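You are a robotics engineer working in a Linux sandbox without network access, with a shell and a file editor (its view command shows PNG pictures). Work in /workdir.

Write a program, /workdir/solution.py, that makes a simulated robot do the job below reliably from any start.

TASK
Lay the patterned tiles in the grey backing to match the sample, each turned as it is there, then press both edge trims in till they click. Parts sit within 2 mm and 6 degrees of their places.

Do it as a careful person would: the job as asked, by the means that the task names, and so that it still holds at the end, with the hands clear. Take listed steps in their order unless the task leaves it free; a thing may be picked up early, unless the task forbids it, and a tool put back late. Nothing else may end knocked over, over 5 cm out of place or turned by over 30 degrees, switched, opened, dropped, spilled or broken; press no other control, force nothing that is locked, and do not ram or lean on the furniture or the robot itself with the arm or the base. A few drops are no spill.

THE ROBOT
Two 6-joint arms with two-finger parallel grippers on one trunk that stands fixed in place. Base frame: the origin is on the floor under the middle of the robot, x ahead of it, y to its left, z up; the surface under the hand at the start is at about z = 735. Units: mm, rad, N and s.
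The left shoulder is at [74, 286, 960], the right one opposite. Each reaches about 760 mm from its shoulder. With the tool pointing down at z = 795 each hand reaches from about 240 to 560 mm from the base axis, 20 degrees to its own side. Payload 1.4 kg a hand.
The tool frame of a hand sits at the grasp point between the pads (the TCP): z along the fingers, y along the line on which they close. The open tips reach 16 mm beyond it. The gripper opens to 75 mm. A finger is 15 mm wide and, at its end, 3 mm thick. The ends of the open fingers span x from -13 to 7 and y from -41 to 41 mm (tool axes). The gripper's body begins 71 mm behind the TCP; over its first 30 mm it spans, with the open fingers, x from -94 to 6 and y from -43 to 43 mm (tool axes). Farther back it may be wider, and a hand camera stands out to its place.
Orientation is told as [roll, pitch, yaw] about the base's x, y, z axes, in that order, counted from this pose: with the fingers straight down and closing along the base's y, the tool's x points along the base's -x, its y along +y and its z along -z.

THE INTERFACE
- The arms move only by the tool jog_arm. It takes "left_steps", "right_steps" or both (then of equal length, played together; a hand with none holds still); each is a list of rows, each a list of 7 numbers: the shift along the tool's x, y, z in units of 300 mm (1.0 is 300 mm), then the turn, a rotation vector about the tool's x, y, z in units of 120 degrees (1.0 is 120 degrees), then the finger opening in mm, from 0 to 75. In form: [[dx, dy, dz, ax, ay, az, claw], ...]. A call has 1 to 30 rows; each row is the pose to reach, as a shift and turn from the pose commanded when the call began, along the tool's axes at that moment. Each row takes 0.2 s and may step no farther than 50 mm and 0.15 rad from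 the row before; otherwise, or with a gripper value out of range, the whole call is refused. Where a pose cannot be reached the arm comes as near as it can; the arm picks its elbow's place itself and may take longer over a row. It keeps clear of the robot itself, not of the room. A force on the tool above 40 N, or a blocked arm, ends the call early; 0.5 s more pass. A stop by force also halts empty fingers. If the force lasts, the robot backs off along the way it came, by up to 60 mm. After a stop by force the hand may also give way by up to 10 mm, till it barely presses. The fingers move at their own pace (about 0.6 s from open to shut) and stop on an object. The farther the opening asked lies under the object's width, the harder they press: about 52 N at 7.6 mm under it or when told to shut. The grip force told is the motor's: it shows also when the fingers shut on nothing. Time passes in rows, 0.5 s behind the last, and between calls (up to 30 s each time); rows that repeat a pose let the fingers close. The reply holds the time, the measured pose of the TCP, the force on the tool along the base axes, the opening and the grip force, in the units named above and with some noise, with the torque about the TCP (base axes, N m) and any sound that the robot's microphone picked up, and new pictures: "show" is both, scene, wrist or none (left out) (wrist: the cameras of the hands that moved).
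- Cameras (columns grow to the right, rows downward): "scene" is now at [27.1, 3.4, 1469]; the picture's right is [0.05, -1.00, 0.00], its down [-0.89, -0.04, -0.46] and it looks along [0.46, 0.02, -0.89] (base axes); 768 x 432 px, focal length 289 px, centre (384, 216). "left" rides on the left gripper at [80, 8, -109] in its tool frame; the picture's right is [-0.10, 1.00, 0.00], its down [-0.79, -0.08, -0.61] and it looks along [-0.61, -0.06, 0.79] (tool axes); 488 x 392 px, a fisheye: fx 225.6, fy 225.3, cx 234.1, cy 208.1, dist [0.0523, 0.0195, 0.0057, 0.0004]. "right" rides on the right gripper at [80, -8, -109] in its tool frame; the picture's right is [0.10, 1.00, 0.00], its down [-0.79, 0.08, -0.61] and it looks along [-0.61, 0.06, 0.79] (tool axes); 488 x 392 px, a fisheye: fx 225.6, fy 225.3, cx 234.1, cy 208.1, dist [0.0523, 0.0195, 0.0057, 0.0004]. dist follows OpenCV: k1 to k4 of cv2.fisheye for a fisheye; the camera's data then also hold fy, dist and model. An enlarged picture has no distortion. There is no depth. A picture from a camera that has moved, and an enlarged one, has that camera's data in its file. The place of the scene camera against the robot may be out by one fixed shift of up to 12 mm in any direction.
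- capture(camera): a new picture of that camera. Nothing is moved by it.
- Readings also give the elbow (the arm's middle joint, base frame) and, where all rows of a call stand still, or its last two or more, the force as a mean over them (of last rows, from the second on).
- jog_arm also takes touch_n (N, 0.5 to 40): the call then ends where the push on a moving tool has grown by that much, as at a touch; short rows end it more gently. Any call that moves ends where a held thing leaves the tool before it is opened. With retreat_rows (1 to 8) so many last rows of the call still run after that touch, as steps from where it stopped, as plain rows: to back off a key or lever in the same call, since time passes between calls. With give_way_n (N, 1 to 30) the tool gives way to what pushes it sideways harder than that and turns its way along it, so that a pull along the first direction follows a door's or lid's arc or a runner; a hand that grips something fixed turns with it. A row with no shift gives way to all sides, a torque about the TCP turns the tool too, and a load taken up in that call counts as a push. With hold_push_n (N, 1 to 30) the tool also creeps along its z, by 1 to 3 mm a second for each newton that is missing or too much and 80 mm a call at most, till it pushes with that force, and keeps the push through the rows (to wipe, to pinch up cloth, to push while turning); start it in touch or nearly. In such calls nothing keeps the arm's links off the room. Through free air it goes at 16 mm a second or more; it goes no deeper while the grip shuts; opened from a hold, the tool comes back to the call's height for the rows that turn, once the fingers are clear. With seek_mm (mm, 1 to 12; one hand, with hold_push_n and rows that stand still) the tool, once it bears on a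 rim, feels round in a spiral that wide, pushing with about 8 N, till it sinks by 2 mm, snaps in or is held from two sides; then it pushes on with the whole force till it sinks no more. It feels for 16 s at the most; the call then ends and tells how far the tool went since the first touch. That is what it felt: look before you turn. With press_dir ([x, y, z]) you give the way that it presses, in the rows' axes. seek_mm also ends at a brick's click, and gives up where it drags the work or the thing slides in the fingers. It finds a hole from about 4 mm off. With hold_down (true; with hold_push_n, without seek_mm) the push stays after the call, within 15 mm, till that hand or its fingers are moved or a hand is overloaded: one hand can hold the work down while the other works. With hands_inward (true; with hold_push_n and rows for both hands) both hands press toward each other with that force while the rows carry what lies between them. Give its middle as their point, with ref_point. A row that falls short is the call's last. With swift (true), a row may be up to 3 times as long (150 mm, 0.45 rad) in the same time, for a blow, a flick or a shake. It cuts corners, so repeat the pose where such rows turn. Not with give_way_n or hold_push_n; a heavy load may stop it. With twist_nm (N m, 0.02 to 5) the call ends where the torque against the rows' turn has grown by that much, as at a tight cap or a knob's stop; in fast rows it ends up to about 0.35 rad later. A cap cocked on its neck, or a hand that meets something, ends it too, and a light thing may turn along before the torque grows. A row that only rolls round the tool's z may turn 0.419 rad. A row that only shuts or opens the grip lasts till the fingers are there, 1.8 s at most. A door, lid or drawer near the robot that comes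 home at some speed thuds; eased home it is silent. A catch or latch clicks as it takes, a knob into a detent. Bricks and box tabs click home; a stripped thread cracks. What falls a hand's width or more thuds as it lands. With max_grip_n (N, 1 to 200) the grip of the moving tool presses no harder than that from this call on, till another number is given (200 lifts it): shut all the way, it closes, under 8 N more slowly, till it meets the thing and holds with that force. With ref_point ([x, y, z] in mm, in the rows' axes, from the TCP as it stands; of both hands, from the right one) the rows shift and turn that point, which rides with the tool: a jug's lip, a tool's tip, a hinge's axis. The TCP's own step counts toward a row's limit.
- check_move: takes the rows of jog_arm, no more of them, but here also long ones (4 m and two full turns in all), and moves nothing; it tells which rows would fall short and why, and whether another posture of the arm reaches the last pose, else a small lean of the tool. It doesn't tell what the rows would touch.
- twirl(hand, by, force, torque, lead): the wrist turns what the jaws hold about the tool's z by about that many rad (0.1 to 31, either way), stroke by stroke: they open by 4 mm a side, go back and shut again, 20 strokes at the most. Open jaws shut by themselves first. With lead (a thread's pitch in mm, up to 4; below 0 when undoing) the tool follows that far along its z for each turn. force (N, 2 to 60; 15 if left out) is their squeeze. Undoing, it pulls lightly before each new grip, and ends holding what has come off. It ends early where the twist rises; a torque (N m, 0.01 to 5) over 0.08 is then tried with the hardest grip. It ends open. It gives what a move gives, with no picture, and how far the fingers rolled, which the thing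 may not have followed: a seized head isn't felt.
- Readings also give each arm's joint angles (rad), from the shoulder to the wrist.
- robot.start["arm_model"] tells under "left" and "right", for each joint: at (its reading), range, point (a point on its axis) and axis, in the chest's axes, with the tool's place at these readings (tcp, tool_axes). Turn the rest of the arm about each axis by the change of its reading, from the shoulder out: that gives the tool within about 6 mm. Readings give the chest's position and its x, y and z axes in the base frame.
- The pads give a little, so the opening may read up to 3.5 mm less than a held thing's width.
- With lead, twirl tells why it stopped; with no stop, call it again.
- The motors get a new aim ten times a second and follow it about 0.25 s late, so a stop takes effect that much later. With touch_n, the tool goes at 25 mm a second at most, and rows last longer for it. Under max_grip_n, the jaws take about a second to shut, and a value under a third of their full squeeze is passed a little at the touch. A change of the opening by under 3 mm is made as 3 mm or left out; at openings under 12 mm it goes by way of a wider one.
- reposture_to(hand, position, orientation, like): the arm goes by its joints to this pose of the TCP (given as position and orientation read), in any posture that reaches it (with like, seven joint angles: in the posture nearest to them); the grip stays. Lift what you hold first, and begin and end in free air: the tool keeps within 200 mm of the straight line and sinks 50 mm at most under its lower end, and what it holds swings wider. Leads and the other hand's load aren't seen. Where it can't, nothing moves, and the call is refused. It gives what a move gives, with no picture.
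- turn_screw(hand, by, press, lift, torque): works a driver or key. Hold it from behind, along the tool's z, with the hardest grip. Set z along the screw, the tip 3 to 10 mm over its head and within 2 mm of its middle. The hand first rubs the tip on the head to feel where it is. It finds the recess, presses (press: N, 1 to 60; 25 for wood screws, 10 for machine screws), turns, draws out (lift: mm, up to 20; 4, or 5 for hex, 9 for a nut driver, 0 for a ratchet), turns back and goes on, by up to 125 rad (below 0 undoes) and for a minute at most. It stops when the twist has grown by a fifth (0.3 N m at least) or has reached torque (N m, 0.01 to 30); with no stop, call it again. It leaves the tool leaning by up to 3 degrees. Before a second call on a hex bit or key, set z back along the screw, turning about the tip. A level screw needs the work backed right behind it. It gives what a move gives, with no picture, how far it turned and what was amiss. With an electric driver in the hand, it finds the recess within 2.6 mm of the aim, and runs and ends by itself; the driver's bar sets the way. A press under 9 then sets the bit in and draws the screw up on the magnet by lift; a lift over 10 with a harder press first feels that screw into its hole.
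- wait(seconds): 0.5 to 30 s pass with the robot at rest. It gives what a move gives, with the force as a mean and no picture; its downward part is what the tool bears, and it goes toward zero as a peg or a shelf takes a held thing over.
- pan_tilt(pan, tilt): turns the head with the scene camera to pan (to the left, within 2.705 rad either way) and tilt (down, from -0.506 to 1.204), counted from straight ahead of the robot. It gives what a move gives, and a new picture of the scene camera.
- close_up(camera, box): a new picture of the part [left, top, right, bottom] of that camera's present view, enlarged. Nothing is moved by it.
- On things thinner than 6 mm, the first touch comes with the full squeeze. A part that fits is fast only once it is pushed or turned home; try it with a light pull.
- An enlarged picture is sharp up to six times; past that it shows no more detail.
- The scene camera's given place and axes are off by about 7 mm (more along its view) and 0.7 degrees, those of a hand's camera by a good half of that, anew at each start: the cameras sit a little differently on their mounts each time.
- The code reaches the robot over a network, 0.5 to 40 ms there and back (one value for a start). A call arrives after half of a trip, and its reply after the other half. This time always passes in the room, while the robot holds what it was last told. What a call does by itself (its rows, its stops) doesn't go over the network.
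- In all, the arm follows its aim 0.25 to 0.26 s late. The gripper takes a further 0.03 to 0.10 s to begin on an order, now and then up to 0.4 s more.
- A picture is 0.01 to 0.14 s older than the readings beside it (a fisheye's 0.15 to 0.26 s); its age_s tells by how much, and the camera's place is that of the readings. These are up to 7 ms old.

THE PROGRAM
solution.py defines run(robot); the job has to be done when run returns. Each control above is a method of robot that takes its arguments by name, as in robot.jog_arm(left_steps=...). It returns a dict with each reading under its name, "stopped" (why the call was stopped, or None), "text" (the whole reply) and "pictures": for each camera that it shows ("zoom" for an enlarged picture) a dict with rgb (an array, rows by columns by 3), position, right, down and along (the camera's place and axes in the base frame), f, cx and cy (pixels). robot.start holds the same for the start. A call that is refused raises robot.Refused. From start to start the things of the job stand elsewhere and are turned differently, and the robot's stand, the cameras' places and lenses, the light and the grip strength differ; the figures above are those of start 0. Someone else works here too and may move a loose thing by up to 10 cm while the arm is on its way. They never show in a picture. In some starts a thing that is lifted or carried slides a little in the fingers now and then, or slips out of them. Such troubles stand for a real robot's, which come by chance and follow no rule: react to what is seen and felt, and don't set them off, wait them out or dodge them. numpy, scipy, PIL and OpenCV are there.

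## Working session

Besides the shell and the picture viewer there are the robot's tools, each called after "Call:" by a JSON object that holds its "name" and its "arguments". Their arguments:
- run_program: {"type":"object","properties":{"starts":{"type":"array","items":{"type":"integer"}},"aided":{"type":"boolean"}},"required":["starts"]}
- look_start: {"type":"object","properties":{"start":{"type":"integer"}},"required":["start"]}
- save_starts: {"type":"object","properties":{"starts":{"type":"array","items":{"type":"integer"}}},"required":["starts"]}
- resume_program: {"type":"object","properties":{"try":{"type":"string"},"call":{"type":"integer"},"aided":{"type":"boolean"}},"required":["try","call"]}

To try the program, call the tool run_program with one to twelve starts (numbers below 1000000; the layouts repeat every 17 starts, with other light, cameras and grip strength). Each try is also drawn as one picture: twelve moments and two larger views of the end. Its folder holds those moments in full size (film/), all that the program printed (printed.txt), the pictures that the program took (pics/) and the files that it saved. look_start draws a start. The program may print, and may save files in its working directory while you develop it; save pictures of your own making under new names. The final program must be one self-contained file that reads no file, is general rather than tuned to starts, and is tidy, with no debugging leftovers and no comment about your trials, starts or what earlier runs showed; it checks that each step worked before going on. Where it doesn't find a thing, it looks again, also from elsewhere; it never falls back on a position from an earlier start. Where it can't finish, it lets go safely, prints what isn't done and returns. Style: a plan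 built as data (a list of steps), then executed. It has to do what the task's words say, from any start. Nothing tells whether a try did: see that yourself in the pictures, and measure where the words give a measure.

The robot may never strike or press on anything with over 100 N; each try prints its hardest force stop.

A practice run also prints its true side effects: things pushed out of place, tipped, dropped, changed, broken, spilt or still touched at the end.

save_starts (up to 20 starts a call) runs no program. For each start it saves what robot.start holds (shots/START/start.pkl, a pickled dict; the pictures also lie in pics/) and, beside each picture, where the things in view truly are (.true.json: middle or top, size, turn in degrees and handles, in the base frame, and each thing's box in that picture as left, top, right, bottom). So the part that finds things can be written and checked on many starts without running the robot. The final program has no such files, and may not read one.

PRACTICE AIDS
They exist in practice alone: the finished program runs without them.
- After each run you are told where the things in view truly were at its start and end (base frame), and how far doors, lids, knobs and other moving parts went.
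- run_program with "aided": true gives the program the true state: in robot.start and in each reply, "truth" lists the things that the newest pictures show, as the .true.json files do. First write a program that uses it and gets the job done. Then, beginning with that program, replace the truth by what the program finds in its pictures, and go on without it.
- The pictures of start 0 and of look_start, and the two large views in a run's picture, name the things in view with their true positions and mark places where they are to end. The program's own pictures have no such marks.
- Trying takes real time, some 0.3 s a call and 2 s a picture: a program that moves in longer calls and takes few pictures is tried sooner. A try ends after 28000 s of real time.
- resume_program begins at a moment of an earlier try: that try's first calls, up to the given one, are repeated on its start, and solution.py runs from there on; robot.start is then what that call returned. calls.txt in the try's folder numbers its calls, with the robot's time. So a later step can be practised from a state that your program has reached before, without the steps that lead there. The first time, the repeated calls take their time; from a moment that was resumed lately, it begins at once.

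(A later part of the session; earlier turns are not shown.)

Call:
{"name": "run_program", "arguments": {"starts": [85,86,87,88,90,92,94,95], "aided": true}}

```text
start 85: the program ran to its end; ended at 914 s after 673 calls; force stops 0; side effects: none; picture: runs/025_start85/film.png
truly, at the start (base frame, mm): yellow patterned tile middle [435.0, -200.0, 759.0], turned 87.0 degrees; blue patterned tile middle [345.0, 250.0, 759.0], turned -93.0 degrees; green patterned tile middle [390.0, 340.0, 759.0], turned 177.0 degrees; blue patterned tile middle [390.0, -290.0, 759.0], turned -177.0 degrees; yellow patterned tile middle [435.0, 250.0, 759.0], turned -90.0 degrees; blue patterned tile middle [345.0, -200.0, 759.0], turned 3.0 degrees; yellow patterned tile middle [480.0, -290.0, 759.0], turned -93.0 degrees; green patterned tile middle [525.0, -200.0, 759.0], turned -180.0 degrees; yellow patterned tile middle [525.0, 250.0, 759.0], turned 93.0 degrees; blue patterned tile middle [480.0, 340.0, 759.0], turned 90.0 degrees; aluminium edge trim middle [270.0, 0.0, 757.0], turned -74.0 degrees; aluminium edge trim middle [591.0, -30.0, 757.0], turned -92.0 degrees; orange work t-shirt middle [410.0, -604.0, 776.0], its own corners (two of the hem, then the upper outer ends) [[274.0, -560.0, 737.0], [410.0, -586.0, 736.0], [324.0, -681.0, 738.0], [340.0, -525.0, 736.0]], the middle of its top edge [549.0, -613.0, 744.0], 13% lying open
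truly, at the end (base frame, mm): yellow patterned tile middle [389.0, -29.0, 769.0], turned 90.0 degrees; blue patterned tile middle [388.0, 133.0, 769.0], turned 90.0 degrees; green patterned tile middle [443.0, 25.0, 769.0], turned -90.0 degrees; blue patterned tile middle [388.0, -83.0, 769.0], turned -180.0 degrees; yellow patterned tile middle [388.0, 79.0, 769.0], turned -180.0 degrees; blue patterned tile middle [442.0, -29.0, 769.0], turned 0.0 degrees; yellow patterned tile middle [442.0, -83.0, 769.0], turned -90.0 degrees; green patterned tile middle [388.0, 25.0, 769.0], turned 90.0 degrees; yellow patterned tile middle [442.0, 133.0, 769.0], turned 0.0 degrees; blue patterned tile middle [442.0, 79.0, 769.0], turned -90.0 degrees; aluminium edge trim middle [351.0, 25.0, 769.0], turned -90.0 degrees; aluminium edge trim middle [479.0, 25.0, 769.0], turned -90.0 degrees; orange work t-shirt middle [410.0, -604.0, 776.0], its own corners (two of the hem, then the upper outer ends) [[274.0, -560.0, 737.0], [410.0, -586.0, 736.0], [324.0, -681.0, 738.0], [340.0, -525.0, 736.0]], the middle of its top edge [549.0, -613.0, 744.0], 13% lying open
413 press the near trim into its slot: the trim is not standing
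582 press the far trim into its slot: the trim is not standing
673 The tiles are laid and both trims have clicked home.

start 86: the program ran to its end; ended at 862 s after 614 calls; force stops 0; side effects: none; picture: runs/025_start86/film.png
truly, at the start (base frame, mm): yellow patterned tile middle [385.0, -150.0, 759.0], turned 87.0 degrees; blue patterned tile middle [295.0, 300.0, 759.0], turned -93.0 degrees; green patterned tile middle [340.0, 390.0, 759.0], turned 177.0 degrees; blue patterned tile middle [340.0, -240.0, 759.0], turned -177.0 degrees; yellow patterned tile middle [385.0, 300.0, 759.0], turned -90.0 degrees; blue patterned tile middle [295.0, -150.0, 759.0], turned 3.0 degrees; yellow patterned tile middle [430.0, -240.0, 759.0], turned -93.0 degrees; green patterned tile middle [475.0, -150.0, 759.0], turned 180.0 degrees; yellow patterned tile middle [475.0, 300.0, 759.0], turned 93.0 degrees; blue patterned tile middle [430.0, 390.0, 759.0], turned 90.0 degrees; aluminium edge trim middle [223.0, -37.0, 757.0], turned -94.0 degrees; aluminium edge trim middle [554.0, -101.0, 757.0], turned 79.0 degrees; grey tile backing middle [365.0, 75.0, 758.0], turned -90.0 degrees; tiling kit board middle [465.0, 75.0, 745.0], turned -90.0 degrees; finished border sample middle [660.0, 75.0, 830.0], turned -90.0 degrees; orange work t-shirt middle [360.0, -554.0, 776.0], its own corners (two of the hem, then the upper outer ends) [[224.0, -510.0, 737.0], [360.0, -536.0, 736.0], [274.0, -631.0, 738.0], [290.0, -475.0, 736.0]], the middle of its top edge [499.0, -563.0, 744.0], 13% lying open
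truly, at the end (base frame, mm): yellow patterned tile middle [338.0, 21.0, 769.0], turned 90.0 degrees; blue patterned tile middle [338.0, 183.0, 769.0], turned 90.0 degrees; green patterned tile middle [392.0, 75.0, 769.0], turned -90.0 degrees; blue patterned tile middle [392.0, 21.0, 769.0], turned 0.0 degrees; yellow patterned tile middle [392.0, 183.0, 769.0], turned 0.0 degrees; blue patterned tile middle [339.0, -32.0, 769.0], turned -180.0 degrees; yellow patterned tile middle [392.0, -33.0, 769.0], turned -90.0 degrees; green patterned tile middle [338.0, 75.0, 769.0], turned 90.0 degrees; yellow patterned tile middle [338.0, 129.0, 769.0], turned 180.0 degrees; blue patterned tile middle [392.0, 129.0, 769.0], turned -90.0 degrees; aluminium edge trim middle [301.0, 75.0, 769.0], turned -90.0 degrees; aluminium edge trim middle [429.0, 75.0, 769.0], turned 90.0 degrees; orange work t-shirt middle [360.0, -554.0, 776.0], its own corners (two of the hem, then the upper outer ends) [[224.0, -510.0, 737.0], [360.0, -536.0, 736.0], [274.0, -631.0, 738.0], [290.0, -475.0, 736.0]], the middle of its top edge [499.0, -563.0, 744.0], 13% lying open
473 press the far trim into its slot: the trim is not standing
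484 press the far trim into its slot: the trim is not where it was
495 press the far trim into its slot: the trim is not standing
504 press the far trim into its slot: something holds the left hand back
614 The tiles are laid and both trims have clicked home.

start 87: the program ran to its end; ended at 1014 s after 715 calls; force stops 0; side effects: none; picture: runs/025_start87/film.png
truly, at the start (base frame, mm): yellow patterned tile middle [435.0, -100.0, 759.0], turned 87.0 degrees; blue patterned tile middle [345.0, 350.0, 759.0], turned -93.0 degrees; green patterned tile middle [390.0, 440.0, 759.0], turned 177.0 degrees; blue patterned tile middle [390.0, -190.0, 759.0], turned -177.0 degrees; yellow patterned tile middle [435.0, 350.0, 759.0], turned -90.0 degrees; blue patterned tile middle [345.0, -100.0, 759.0], turned 3.0 degrees; yellow patterned tile middle [480.0, -190.0, 759.0], turned -93.0 degrees; green patterned tile middle [525.0, -100.0, 759.0], turned -180.0 degrees; yellow patterned tile middle [525.0, 350.0, 759.0], turned 93.0 degrees; blue patterned tile middle [480.0, 440.0, 759.0], turned 90.0 degrees; aluminium edge trim middle [252.0, -24.0, 757.0], turned -91.0 degrees; aluminium edge trim middle [548.0, 76.0, 757.0], turned -94.0 degrees; grey tile backing middle [415.0, 125.0, 758.0], turned -90.0 degrees; orange work t-shirt middle [410.0, -504.0, 776.0], its own corners (two of the hem, then the upper outer ends) [[274.0, -460.0, 737.0], [410.0, -486.0, 736.0], [324.0, -581.0, 738.0], [340.0, -425.0, 736.0]], the middle of its top edge [549.0, -513.0, 744.0], 13% lying open; tiling kit board middle [515.0, 125.0, 745.0], turned -90.0 degrees; finished border sample middle [710.0, 125.0, 830.0], turned -90.0 degrees
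truly, at the end (base frame, mm): yellow patterned tile middle [388.0, 71.0, 769.0], turned 90.0 degrees; blue patterned tile middle [388.0, 233.0, 769.0], turned 90.0 degrees; green patterned tile middle [442.0, 125.0, 769.0], turned -90.0 degrees; blue patterned tile middle [388.0, 17.0, 769.0], turned 180.0 degrees; yellow patterned tile middle [442.0, 233.0, 769.0], turned 0.0 degrees; blue patterned tile middle [442.0, 179.0, 769.0], turned -90.0 degrees; yellow patterned tile middle [442.0, 17.0, 769.0], turned -90.0 degrees; green patterned tile middle [388.0, 125.0, 769.0], turned 90.0 degrees; yellow patterned tile middle [389.0, 179.0, 769.0], turned 180.0 degrees; blue patterned tile middle [442.0, 71.0, 769.0], turned 0.0 degrees; aluminium edge trim middle [351.0, 125.0, 769.0], turned -90.0 degrees; aluminium edge trim middle [472.0, 113.0, 775.0], turned -90.0 degrees; orange work t-shirt middle [410.0, -504.0, 776.0], its own corners (two of the hem, then the upper outer ends) [[274.0, -460.0, 737.0], [410.0, -486.0, 736.0], [324.0, -581.0, 738.0], [340.0, -425.0, 736.0]], the middle of its top edge [549.0, -513.0, 744.0], 13% lying open; grey tile backing middle [415.0, 125.0, 758.0], turned -90.0 degrees
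111 lay the tile in row 1, column 2: the right arm stopped in row 6 (right hand): the held thing left the tool; th
268 lay the tile in row 2, column 4: the left arm stopped in row 6 (left hand): the held thing left the tool; the 
384 press the near trim into its slot: the trim is not standing
564 press the far trim into its slot: the trim is not where it was
578 press the far trim into its slot: the trim is not where it was
595 press the far trim into its slot: the trim is not where it was
611 press the far trim into its slot: the trim is not where it was
627 press the far trim into its slot: the trim is not where it was
640 press the far trim into its slot: the trim is not where it was
651 press the far trim into its slot: the trim is not where it was
665 press the far trim into its slot: the trim is not where it was
680 press the far trim into its slot: the trim is not where it was
695 press the far trim into its slot: the trim is not where it was
711 press the far trim into its slot: the trim is not where it was
715 Not done: press the far trim into its slot; make the far trim click; check the finished panel

start 88: the program ran to its end; ended at 897 s after 698 calls; force stops 0; side effects: none; picture: runs/025_start88/film.png
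truly, at the start (base frame, mm): yellow patterned tile middle [485.0, -100.0, 759.0], turned 87.0 degrees; blue patterned tile middle [395.0, 350.0, 759.0], turned -93.0 degrees; green patterned tile middle [440.0, 440.0, 759.0], turned 177.0 degrees; blue patterned tile middle [440.0, -190.0, 759.0], turned -177.0 degrees; yellow patterned tile middle [485.0, 350.0, 759.0], turned -90.0 degrees; blue patterned tile middle [395.0, -100.0, 759.0], turned 3.0 degrees; yellow patterned tile middle [530.0, -190.0, 759.0], turned -93.0 degrees; green patterned tile middle [575.0, -100.0, 759.0], turned -180.0 degrees; yellow patterned tile middle [575.0, 350.0, 759.0], turned 93.0 degrees; blue patterned tile middle [530.0, 440.0, 759.0], turned 90.0 degrees; aluminium edge trim middle [595.0, 125.0, 757.0], turned -90.0 degrees; aluminium edge trim middle [659.0, 100.0, 757.0], turned -89.0 degrees; orange work t-shirt middle [460.0, -504.0, 776.0], its own corners (two of the hem, then the upper outer ends) [[324.0, -460.0, 737.0], [460.0, -486.0, 736.0], [374.0, -581.0, 738.0], [390.0, -425.0, 736.0]], the middle of its top edge [599.0, -513.0, 744.0], 13% lying open; grey tile backing middle [465.0, 125.0, 758.0], turned -90.0 degrees; tiling kit board middle [565.0, 125.0, 745.0], turned -90.0 degrees
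truly, at the end (base frame, mm): yellow patterned tile middle [438.0, 71.0, 769.0], turned 90.0 degrees; blue patterned tile middle [438.0, 233.0, 769.0], turned 90.0 degrees; green patterned tile middle [438.0, 125.0, 769.0], turned 90.0 degrees; blue patterned tile middle [438.0, 17.0, 769.0], turned -180.0 degrees; yellow patterned tile middle [492.0, 233.0, 769.0], turned 0.0 degrees; blue patterned tile middle [493.0, 71.0, 769.0], turned 0.0 degrees; yellow patterned tile middle [492.0, 17.0, 769.0], turned -90.0 degrees; green patterned tile middle [492.0, 125.0, 769.0], turned -90.0 degrees; yellow patterned tile middle [439.0, 178.0, 769.0], turned 180.0 degrees; blue patterned tile middle [492.0, 179.0, 769.0], turned -90.0 degrees; aluminium edge trim middle [401.0, 125.0, 769.0], turned -90.0 degrees; aluminium edge trim middle [498.0, 128.0, 783.0], turned -58.0 degrees; orange work t-shirt middle [460.0, -504.0, 776.0], its own corners (two of the hem, then the upper outer ends) [[324.0, -460.0, 737.0], [460.0, -486.0, 736.0], [374.0, -581.0, 738.0], [390.0, -425.0, 736.0]], the middle of its top edge [599.0, -513.0, 744.0], 13% lying open; grey tile backing middle [465.0, 125.0, 758.0], turned -90.0 degrees
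455 press the near trim into its slot: the trim is not standing
573 press the far trim into its slot: the trim is not standing
584 press the far trim into its slot: something holds the left hand back
598 press the far trim into its slot: something holds the left hand back
610 press the far trim into its slot: something holds the left hand back
627 press the far trim into its slot: something holds the left hand back
679 press the far trim into its slot: the right arm does not reach that far
681 press the far trim into its slot: the right arm does not reach that far
683 press the far trim into its slot: the right arm does not reach that far
685 press the far trim into its slot: the right arm does not reach that far
687 press the far trim into its slot: the right arm does not reach that far
689 press the far trim into its slot: the right arm does not reach that far
691 put back what is held: the right arm does not reach that far
693 put back what is held: the right arm does not reach that far
695 put back what is held: the right arm does not reach that far
698 Not done: press the far trim into its slot; make the far trim click; check the finished panel

start 90: the program ran to its end; ended at 894 s after 666 calls; force stops 0; side effects: none; picture: runs/025_start90/film.png
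truly, at the start (base frame, mm): yellow patterned tile middle [485.0, -200.0, 759.0], turned 87.0 degrees; blue patterned tile middle [395.0, 250.0, 759.0], turned -93.0 degrees; green patterned tile middle [440.0, 340.0, 759.0], turned 177.0 degrees; blue patterned tile middle [440.0, -290.0, 759.0], turned -177.0 degrees; yellow patterned tile middle [485.0, 250.0, 759.0], turned -90.0 degrees; blue patterned tile middle [395.0, -200.0, 759.0], turned 3.0 degrees; yellow patterned tile middle [530.0, -290.0, 759.0], turned -93.0 degrees; green patterned tile middle [575.0, -200.0, 759.0], turned -180.0 degrees; yellow patterned tile middle [575.0, 250.0, 759.0], turned 93.0 degrees; blue patterned tile middle [530.0, 340.0, 759.0], turned 90.0 degrees; aluminium edge trim middle [595.0, 25.0, 757.0], turned -90.0 degrees; aluminium edge trim middle [640.0, 25.0, 757.0], turned -90.0 degrees; grey tile backing middle [465.0, 25.0, 758.0], turned -90.0 degrees; orange work t-shirt middle [460.0, -604.0, 776.0], its own corners (two of the hem, then the upper outer ends) [[324.0, -560.0, 737.0], [460.0, -586.0, 736.0], [374.0, -681.0, 738.0], [390.0, -525.0, 736.0]], the middle of its top edge [599.0, -613.0, 744.0], 13% lying open; tiling kit board middle [565.0, 25.0, 745.0], turned -90.0 degrees
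truly, at the end (base frame, mm): yellow patterned tile middle [492.0, -83.0, 769.0], turned -90.0 degrees; blue patterned tile middle [438.0, 133.0, 769.0], turned 90.0 degrees; green patterned tile middle [438.0, 25.0, 769.0], turned 90.0 degrees; blue patterned tile middle [492.0, -29.0, 769.0], turned 0.0 degrees; yellow patterned tile middle [439.0, 79.0, 769.0], turned 180.0 degrees; blue patterned tile middle [438.0, -83.0, 769.0], turned 180.0 degrees; yellow patterned tile middle [439.0, -30.0, 769.0], turned 90.0 degrees; green patterned tile middle [492.0, 24.0, 769.0], turned -90.0 degrees; yellow patterned tile middle [492.0, 133.0, 769.0], turned 0.0 degrees; blue patterned tile middle [492.0, 79.0, 769.0], turned -90.0 degrees; aluminium edge trim middle [401.0, 25.0, 769.0], turned -90.0 degrees; aluminium edge trim middle [529.0, 25.0, 769.0], turned -90.0 degrees; orange work t-shirt middle [460.0, -604.0, 776.0], its own corners (two of the hem, then the upper outer ends) [[324.0, -560.0, 737.0], [460.0, -586.0, 736.0], [374.0, -681.0, 738.0], [390.0, -525.0, 736.0]], the middle of its top edge [599.0, -613.0, 744.0], 13% lying open
340 lay the tile in row 1, column 5: the left arm stopped in row 8 (left hand): the held thing left the tool; the 
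430 press the near trim into its slot: the left arm stopped in row 8 (left hand): the held thing left the tool; th
549 press the far trim into its slot: the trim is not standing
666 The tiles are laid and both trims have clicked home.

start 92: the program ran to its end; ended at 1378 s after 902 calls; force stops 0; side effects: none; picture: runs/025_start92/film.png
truly, at the start (base frame, mm): yellow patterned tile middle [435.0, -250.0, 759.0], turned 87.0 degrees; blue patterned tile middle [345.0, 200.0, 759.0], turned -93.0 degrees; green patterned tile middle [390.0, 290.0, 759.0], turned 177.0 degrees; blue patterned tile middle [390.0, -340.0, 759.0], turned -177.0 degrees; yellow patterned tile middle [435.0, 200.0, 759.0], turned -90.0 degrees; blue patterned tile middle [345.0, -250.0, 759.0], turned 3.0 degrees; yellow patterned tile middle [480.0, -340.0, 759.0], turned -93.0 degrees; green patterned tile middle [525.0, -250.0, 759.0], turned -180.0 degrees; yellow patterned tile middle [525.0, 200.0, 759.0], turned 93.0 degrees; blue patterned tile middle [480.0, 290.0, 759.0], turned 90.0 degrees; aluminium edge trim middle [545.0, -25.0, 757.0], turned -90.0 degrees; aluminium edge trim middle [590.0, -25.0, 757.0], turned -90.0 degrees; grey tile backing middle [415.0, -25.0, 758.0], turned -90.0 degrees; orange work t-shirt middle [410.0, -654.0, 776.0], its own corners (two of the hem, then the upper outer ends) [[274.0, -610.0, 737.0], [410.0, -636.0, 736.0], [324.0, -731.0, 738.0], [340.0, -575.0, 736.0]], the middle of its top edge [549.0, -663.0, 744.0], 13% lying open; tiling kit board middle [515.0, -25.0, 745.0], turned -90.0 degrees
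truly, at the end (base frame, mm): yellow patterned tile middle [388.0, -79.0, 769.0], turned 90.0 degrees; blue patterned tile middle [442.0, 29.0, 769.0], turned -90.0 degrees; green patterned tile middle [388.0, -25.0, 769.0], turned 90.0 degrees; blue patterned tile middle [388.0, -133.0, 769.0], turned 180.0 degrees; yellow patterned tile middle [389.0, 29.0, 769.0], turned -180.0 degrees; blue patterned tile middle [442.0, -79.0, 769.0], turned 0.0 degrees; yellow patterned tile middle [442.0, -133.0, 769.0], turned -90.0 degrees; green patterned tile middle [442.0, -25.0, 769.0], turned -90.0 degrees; yellow patterned tile middle [442.0, 83.0, 769.0], turned 0.0 degrees; blue patterned tile middle [388.0, 83.0, 769.0], turned 90.0 degrees; aluminium edge trim middle [351.0, -25.0, 769.0], turned -90.0 degrees; aluminium edge trim middle [479.0, -25.0, 769.0], turned -90.0 degrees; orange work t-shirt middle [410.0, -654.0, 776.0], its own corners (two of the hem, then the upper outer ends) [[274.0, -610.0, 737.0], [410.0, -636.0, 736.0], [324.0, -731.0, 738.0], [340.0, -575.0, 736.0]], the middle of its top edge [549.0, -663.0, 744.0], 13% lying open
75 lay the tile in row 2, column 1: the right arm stopped in row 5 (right hand): the held thing left the tool; th
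474 press the near trim into its slot: the trim is not standing
553 press the near trim into its slot: the backing is not to be seen from here
562 press the near trim into its slot: the backing is not to be seen from here
679 press the far trim into its slot: the trim is not standing
848 press the far trim into its slot: the trim cannot be got by its head
902 The tiles are laid and both trims have clicked home.

start 94: the program ran to its end; ended at 927 s after 691 calls; force stops 0; side effects: none; picture: runs/025_start94/film.png
truly, at the start (base frame, mm): yellow patterned tile middle [385.0, -100.0, 759.0], turned 87.0 degrees; blue patterned tile middle [295.0, 350.0, 759.0], turned -93.0 degrees; green patterned tile middle [340.0, 440.0, 759.0], turned 177.0 degrees; blue patterned tile middle [340.0, -190.0, 759.0], turned -177.0 degrees; yellow patterned tile middle [385.0, 350.0, 759.0], turned -90.0 degrees; blue patterned tile middle [295.0, -100.0, 759.0], turned 3.0 degrees; yellow patterned tile middle [430.0, -190.0, 759.0], turned -93.0 degrees; green patterned tile middle [475.0, -100.0, 759.0], turned -180.0 degrees; yellow patterned tile middle [475.0, 350.0, 759.0], turned 93.0 degrees; blue patterned tile middle [430.0, 440.0, 759.0], turned 90.0 degrees; aluminium edge trim middle [495.0, 125.0, 757.0], turned -90.0 degrees; aluminium edge trim middle [540.0, 125.0, 757.0], turned -90.0 degrees; grey tile backing middle [365.0, 125.0, 758.0], turned -90.0 degrees; tiling kit board middle [465.0, 125.0, 745.0], turned -90.0 degrees; finished border sample middle [660.0, 125.0, 830.0], turned -90.0 degrees; orange work t-shirt middle [360.0, -504.0, 776.0], its own corners (two of the hem, then the upper outer ends) [[224.0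, -460.0, 737.0], [360.0, -486.0, 736.0], [274.0, -581.0, 738.0], [290.0, -425.0, 736.0]], the middle of its top edge [499.0, -513.0, 744.0], 13% lying open
truly, at the end (base frame, mm): yellow patterned tile middle [338.0, 71.0, 769.0], turned 90.0 degrees; blue patterned tile middle [392.0, 179.0, 769.0], turned -90.0 degrees; green patterned tile middle [392.0, 125.0, 769.0], turned -90.0 degrees; blue patterned tile middle [338.0, 17.0, 769.0], turned -180.0 degrees; yellow patterned tile middle [392.0, 233.0, 769.0], turned 0.0 degrees; blue patterned tile middle [338.0, 233.0, 769.0], turned 90.0 degrees; yellow patterned tile middle [392.0, 17.0, 769.0], turned -90.0 degrees; green patterned tile middle [338.0, 125.0, 769.0], turned 90.0 degrees; yellow patterned tile middle [338.0, 179.0, 769.0], turned 180.0 degrees; blue patterned tile middle [392.0, 71.0, 769.0], turned 0.0 degrees; aluminium edge trim middle [301.0, 125.0, 769.0], turned -90.0 degrees; aluminium edge trim middle [425.0, 125.0, 772.0], turned -90.0 degrees; orange work t-shirt middle [360.0, -504.0, 776.0], its own corners (two of the hem, then the upper outer ends) [[224.0, -460.0, 737.0], [360.0, -486.0, 736.0], [274.0, -581.0, 738.0], [290.0, -425.0, 736.0]], the middle of its top edge [499.0, -513.0, 744.0], 13% lying open; grey tile backing middle [365.0, 125.0, 758.0], turned -90.0 degrees
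98 lay the tile in row 1, column 2: the right arm stopped in row 6 (right hand): the held thing left the tool; th
417 press the near trim into its slot: the trim is not standing
549 press the far trim into its slot: the trim is not where it was
560 press the far trim into its slot: the trim is not where it was
578 press the far trim into its slot: something holds the left hand back
585 press the far trim into its slot: the trim is not where it was
595 press the far trim into its slot: the trim is not where it was
610 press the far trim into its slot: the trim is not standing
625 press the far trim into its slot: the fingers did not get hold of the trim part
637 press the far trim into its slot: the trim is not where it was
654 press the far trim into its slot: the trim is not where it was
666 press the far trim into its slot: the trim is not where it was
685 press the far trim into its slot: something holds the right hand back
691 Not done: press the far trim into its slot; make the far trim click; check the finished panel

start 95: the program ran to its end; ended at 997 s after 691 calls; force stops 0; side effects: none; picture: runs/025_start95/film.png
truly, at the start (base frame, mm): yellow patterned tile middle [335.0, -100.0, 759.0], turned 87.0 degrees; blue patterned tile middle [245.0, 350.0, 759.0], turned -93.0 degrees; green patterned tile middle [290.0, 440.0, 759.0], turned 177.0 degrees; blue patterned tile middle [290.0, -190.0, 759.0], turned -177.0 degrees; yellow patterned tile middle [335.0, 350.0, 759.0], turned -90.0 degrees; blue patterned tile middle [245.0, -100.0, 759.0], turned 3.0 degrees; yellow patterned tile middle [380.0, -190.0, 759.0], turned -93.0 degrees; green patterned tile middle [425.0, -100.0, 759.0], turned -180.0 degrees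; yellow patterned tile middle [425.0, 350.0, 759.0], turned 93.0 degrees; blue patterned tile middle [380.0, 440.0, 759.0], turned 90.0 degrees; aluminium edge trim middle [445.0, 125.0, 757.0], turned -90.0 degrees; aluminium edge trim middle [490.0, 125.0, 757.0], turned -90.0 degrees; grey tile backing middle [315.0, 125.0, 758.0], turned -90.0 degrees; tiling kit board middle [415.0, 125.0, 745.0], turned -90.0 degrees; finished border sample middle [610.0, 125.0, 830.0], turned -90.0 degrees; orange work t-shirt middle [310.0, -504.0, 776.0], its own corners (two of the hem, then the upper outer ends) [[174.0, -460.0, 737.0], [310.0, -486.0, 736.0], [224.0, -581.0, 738.0], [240.0, -425.0, 736.0]], the middle of its top edge [449.0, -513.0, 744.0], 13% lying open
truly, at the end (base frame, mm): yellow patterned tile middle [288.0, 71.0, 769.0], turned 90.0 degrees; blue patterned tile middle [288.0, 233.0, 769.0], turned 90.0 degrees; green patterned tile middle [342.0, 125.0, 769.0], turned -90.0 degrees; blue patterned tile middle [288.0, 17.0, 769.0], turned -180.0 degrees; yellow patterned tile middle [342.0, 233.0, 769.0], turned 0.0 degrees; blue patterned tile middle [342.0, 71.0, 769.0], turned 0.0 degrees; yellow patterned tile middle [342.0, 17.0, 769.0], turned -90.0 degrees; green patterned tile middle [288.0, 125.0, 769.0], turned 90.0 degrees; yellow patterned tile middle [289.0, 179.0, 769.0], turned 180.0 degrees; blue patterned tile middle [342.0, 179.0, 769.0], turned -90.0 degrees; aluminium edge trim middle [251.0, 125.0, 769.0], turned -90.0 degrees; aluminium edge trim middle [379.0, 125.0, 769.0], turned -90.0 degrees; orange work t-shirt middle [310.0, -504.0, 776.0], its own corners (two of the hem, then the upper outer ends) [[174.0, -460.0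, 737.0], [310.0, -486.0, 736.0], [224.0, -581.0, 738.0], [240.0, -425.0, 736.0]], the middle of its top edge [449.0, -513.0, 744.0], 13% lying open; grey tile backing middle [315.0, 125.0, 758.0], turned -90.0 degrees; tiling kit board middle [415.0, 125.0, 745.0], turned -90.0 degrees
41 lay the tile in row 1, column 1: the right arm stopped in row 7 (right hand): the held thing left the tool; th
228 lay the tile in row 2, column 3: the left arm stopped in row 7 (left hand): the held thing left the tool; the 
406 press the near trim into its slot: the trim is not standing
540 press the far trim into its slot: the trim is not standing
610 press the far trim into its slot: the left arm does not reach that far
691 The tiles are laid and both trims have clicked home.
```

```bash
cd /workdir; ls; ls src dev; wc -l src/*; cat dev/build.sh; ls runs | tail -20
```

```text
__pycache__
dev
pics
runs
shots
solution.py
src
start0
dev:
an1.py
arm0.py
band.py
base.py
bench.py
build.sh
c1.py
c2.py
common.py
e1.py
e2.py
e3.py
e4.py
e_arm_old.py
ed.py
f1.py
f2.py
f3.py
f4.py
fault.py
fault2.py
fault3.py
g1.py
g2.py
g3.py
g4.py
held.py
jogs.py
kin.py
lg.sh
lib.py
mkresume.py
mont.py
p1.py
p2.py
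r1.py
show.py
showfit.py
solution_014.py
solution_017.py
t1.py
t2.py
t3.py
t4.py
t5.py
t6.py
tr.py
trace.py
v1.py
v2.py
v3.py
v4.py
vis0.py
x_body.py
x_still.py
zf.py

src:
a_geometry.py
b_shapes.py
c_vision.py
d_chain.py
e_arm.py
f_find.py
g_scene.py
h_job.py
i_plan.py
   105 src/a_geometry.py
   170 src/b_shapes.py
   170 src/c_vision.py
    67 src/d_chain.py
   215 src/e_arm.py
   229 src/f_find.py
   343 src/g_scene.py
   671 src/h_job.py
    49 src/i_plan.py
  2019 total
#!/bin/bash
cd /workdir; cat src/*.py "$@" > solution.py; python3 -m py_compile solution.py && wc -l solution.py
019_start65
020_start66
020_start67
020_start68
020_start69
020_start70
020_start71
020_start73
020_start75
022_start59
023_start59
024_start59
025_start85
025_start86
025_start87
025_start88
025_start90
025_start92
025_start94
025_start95
```

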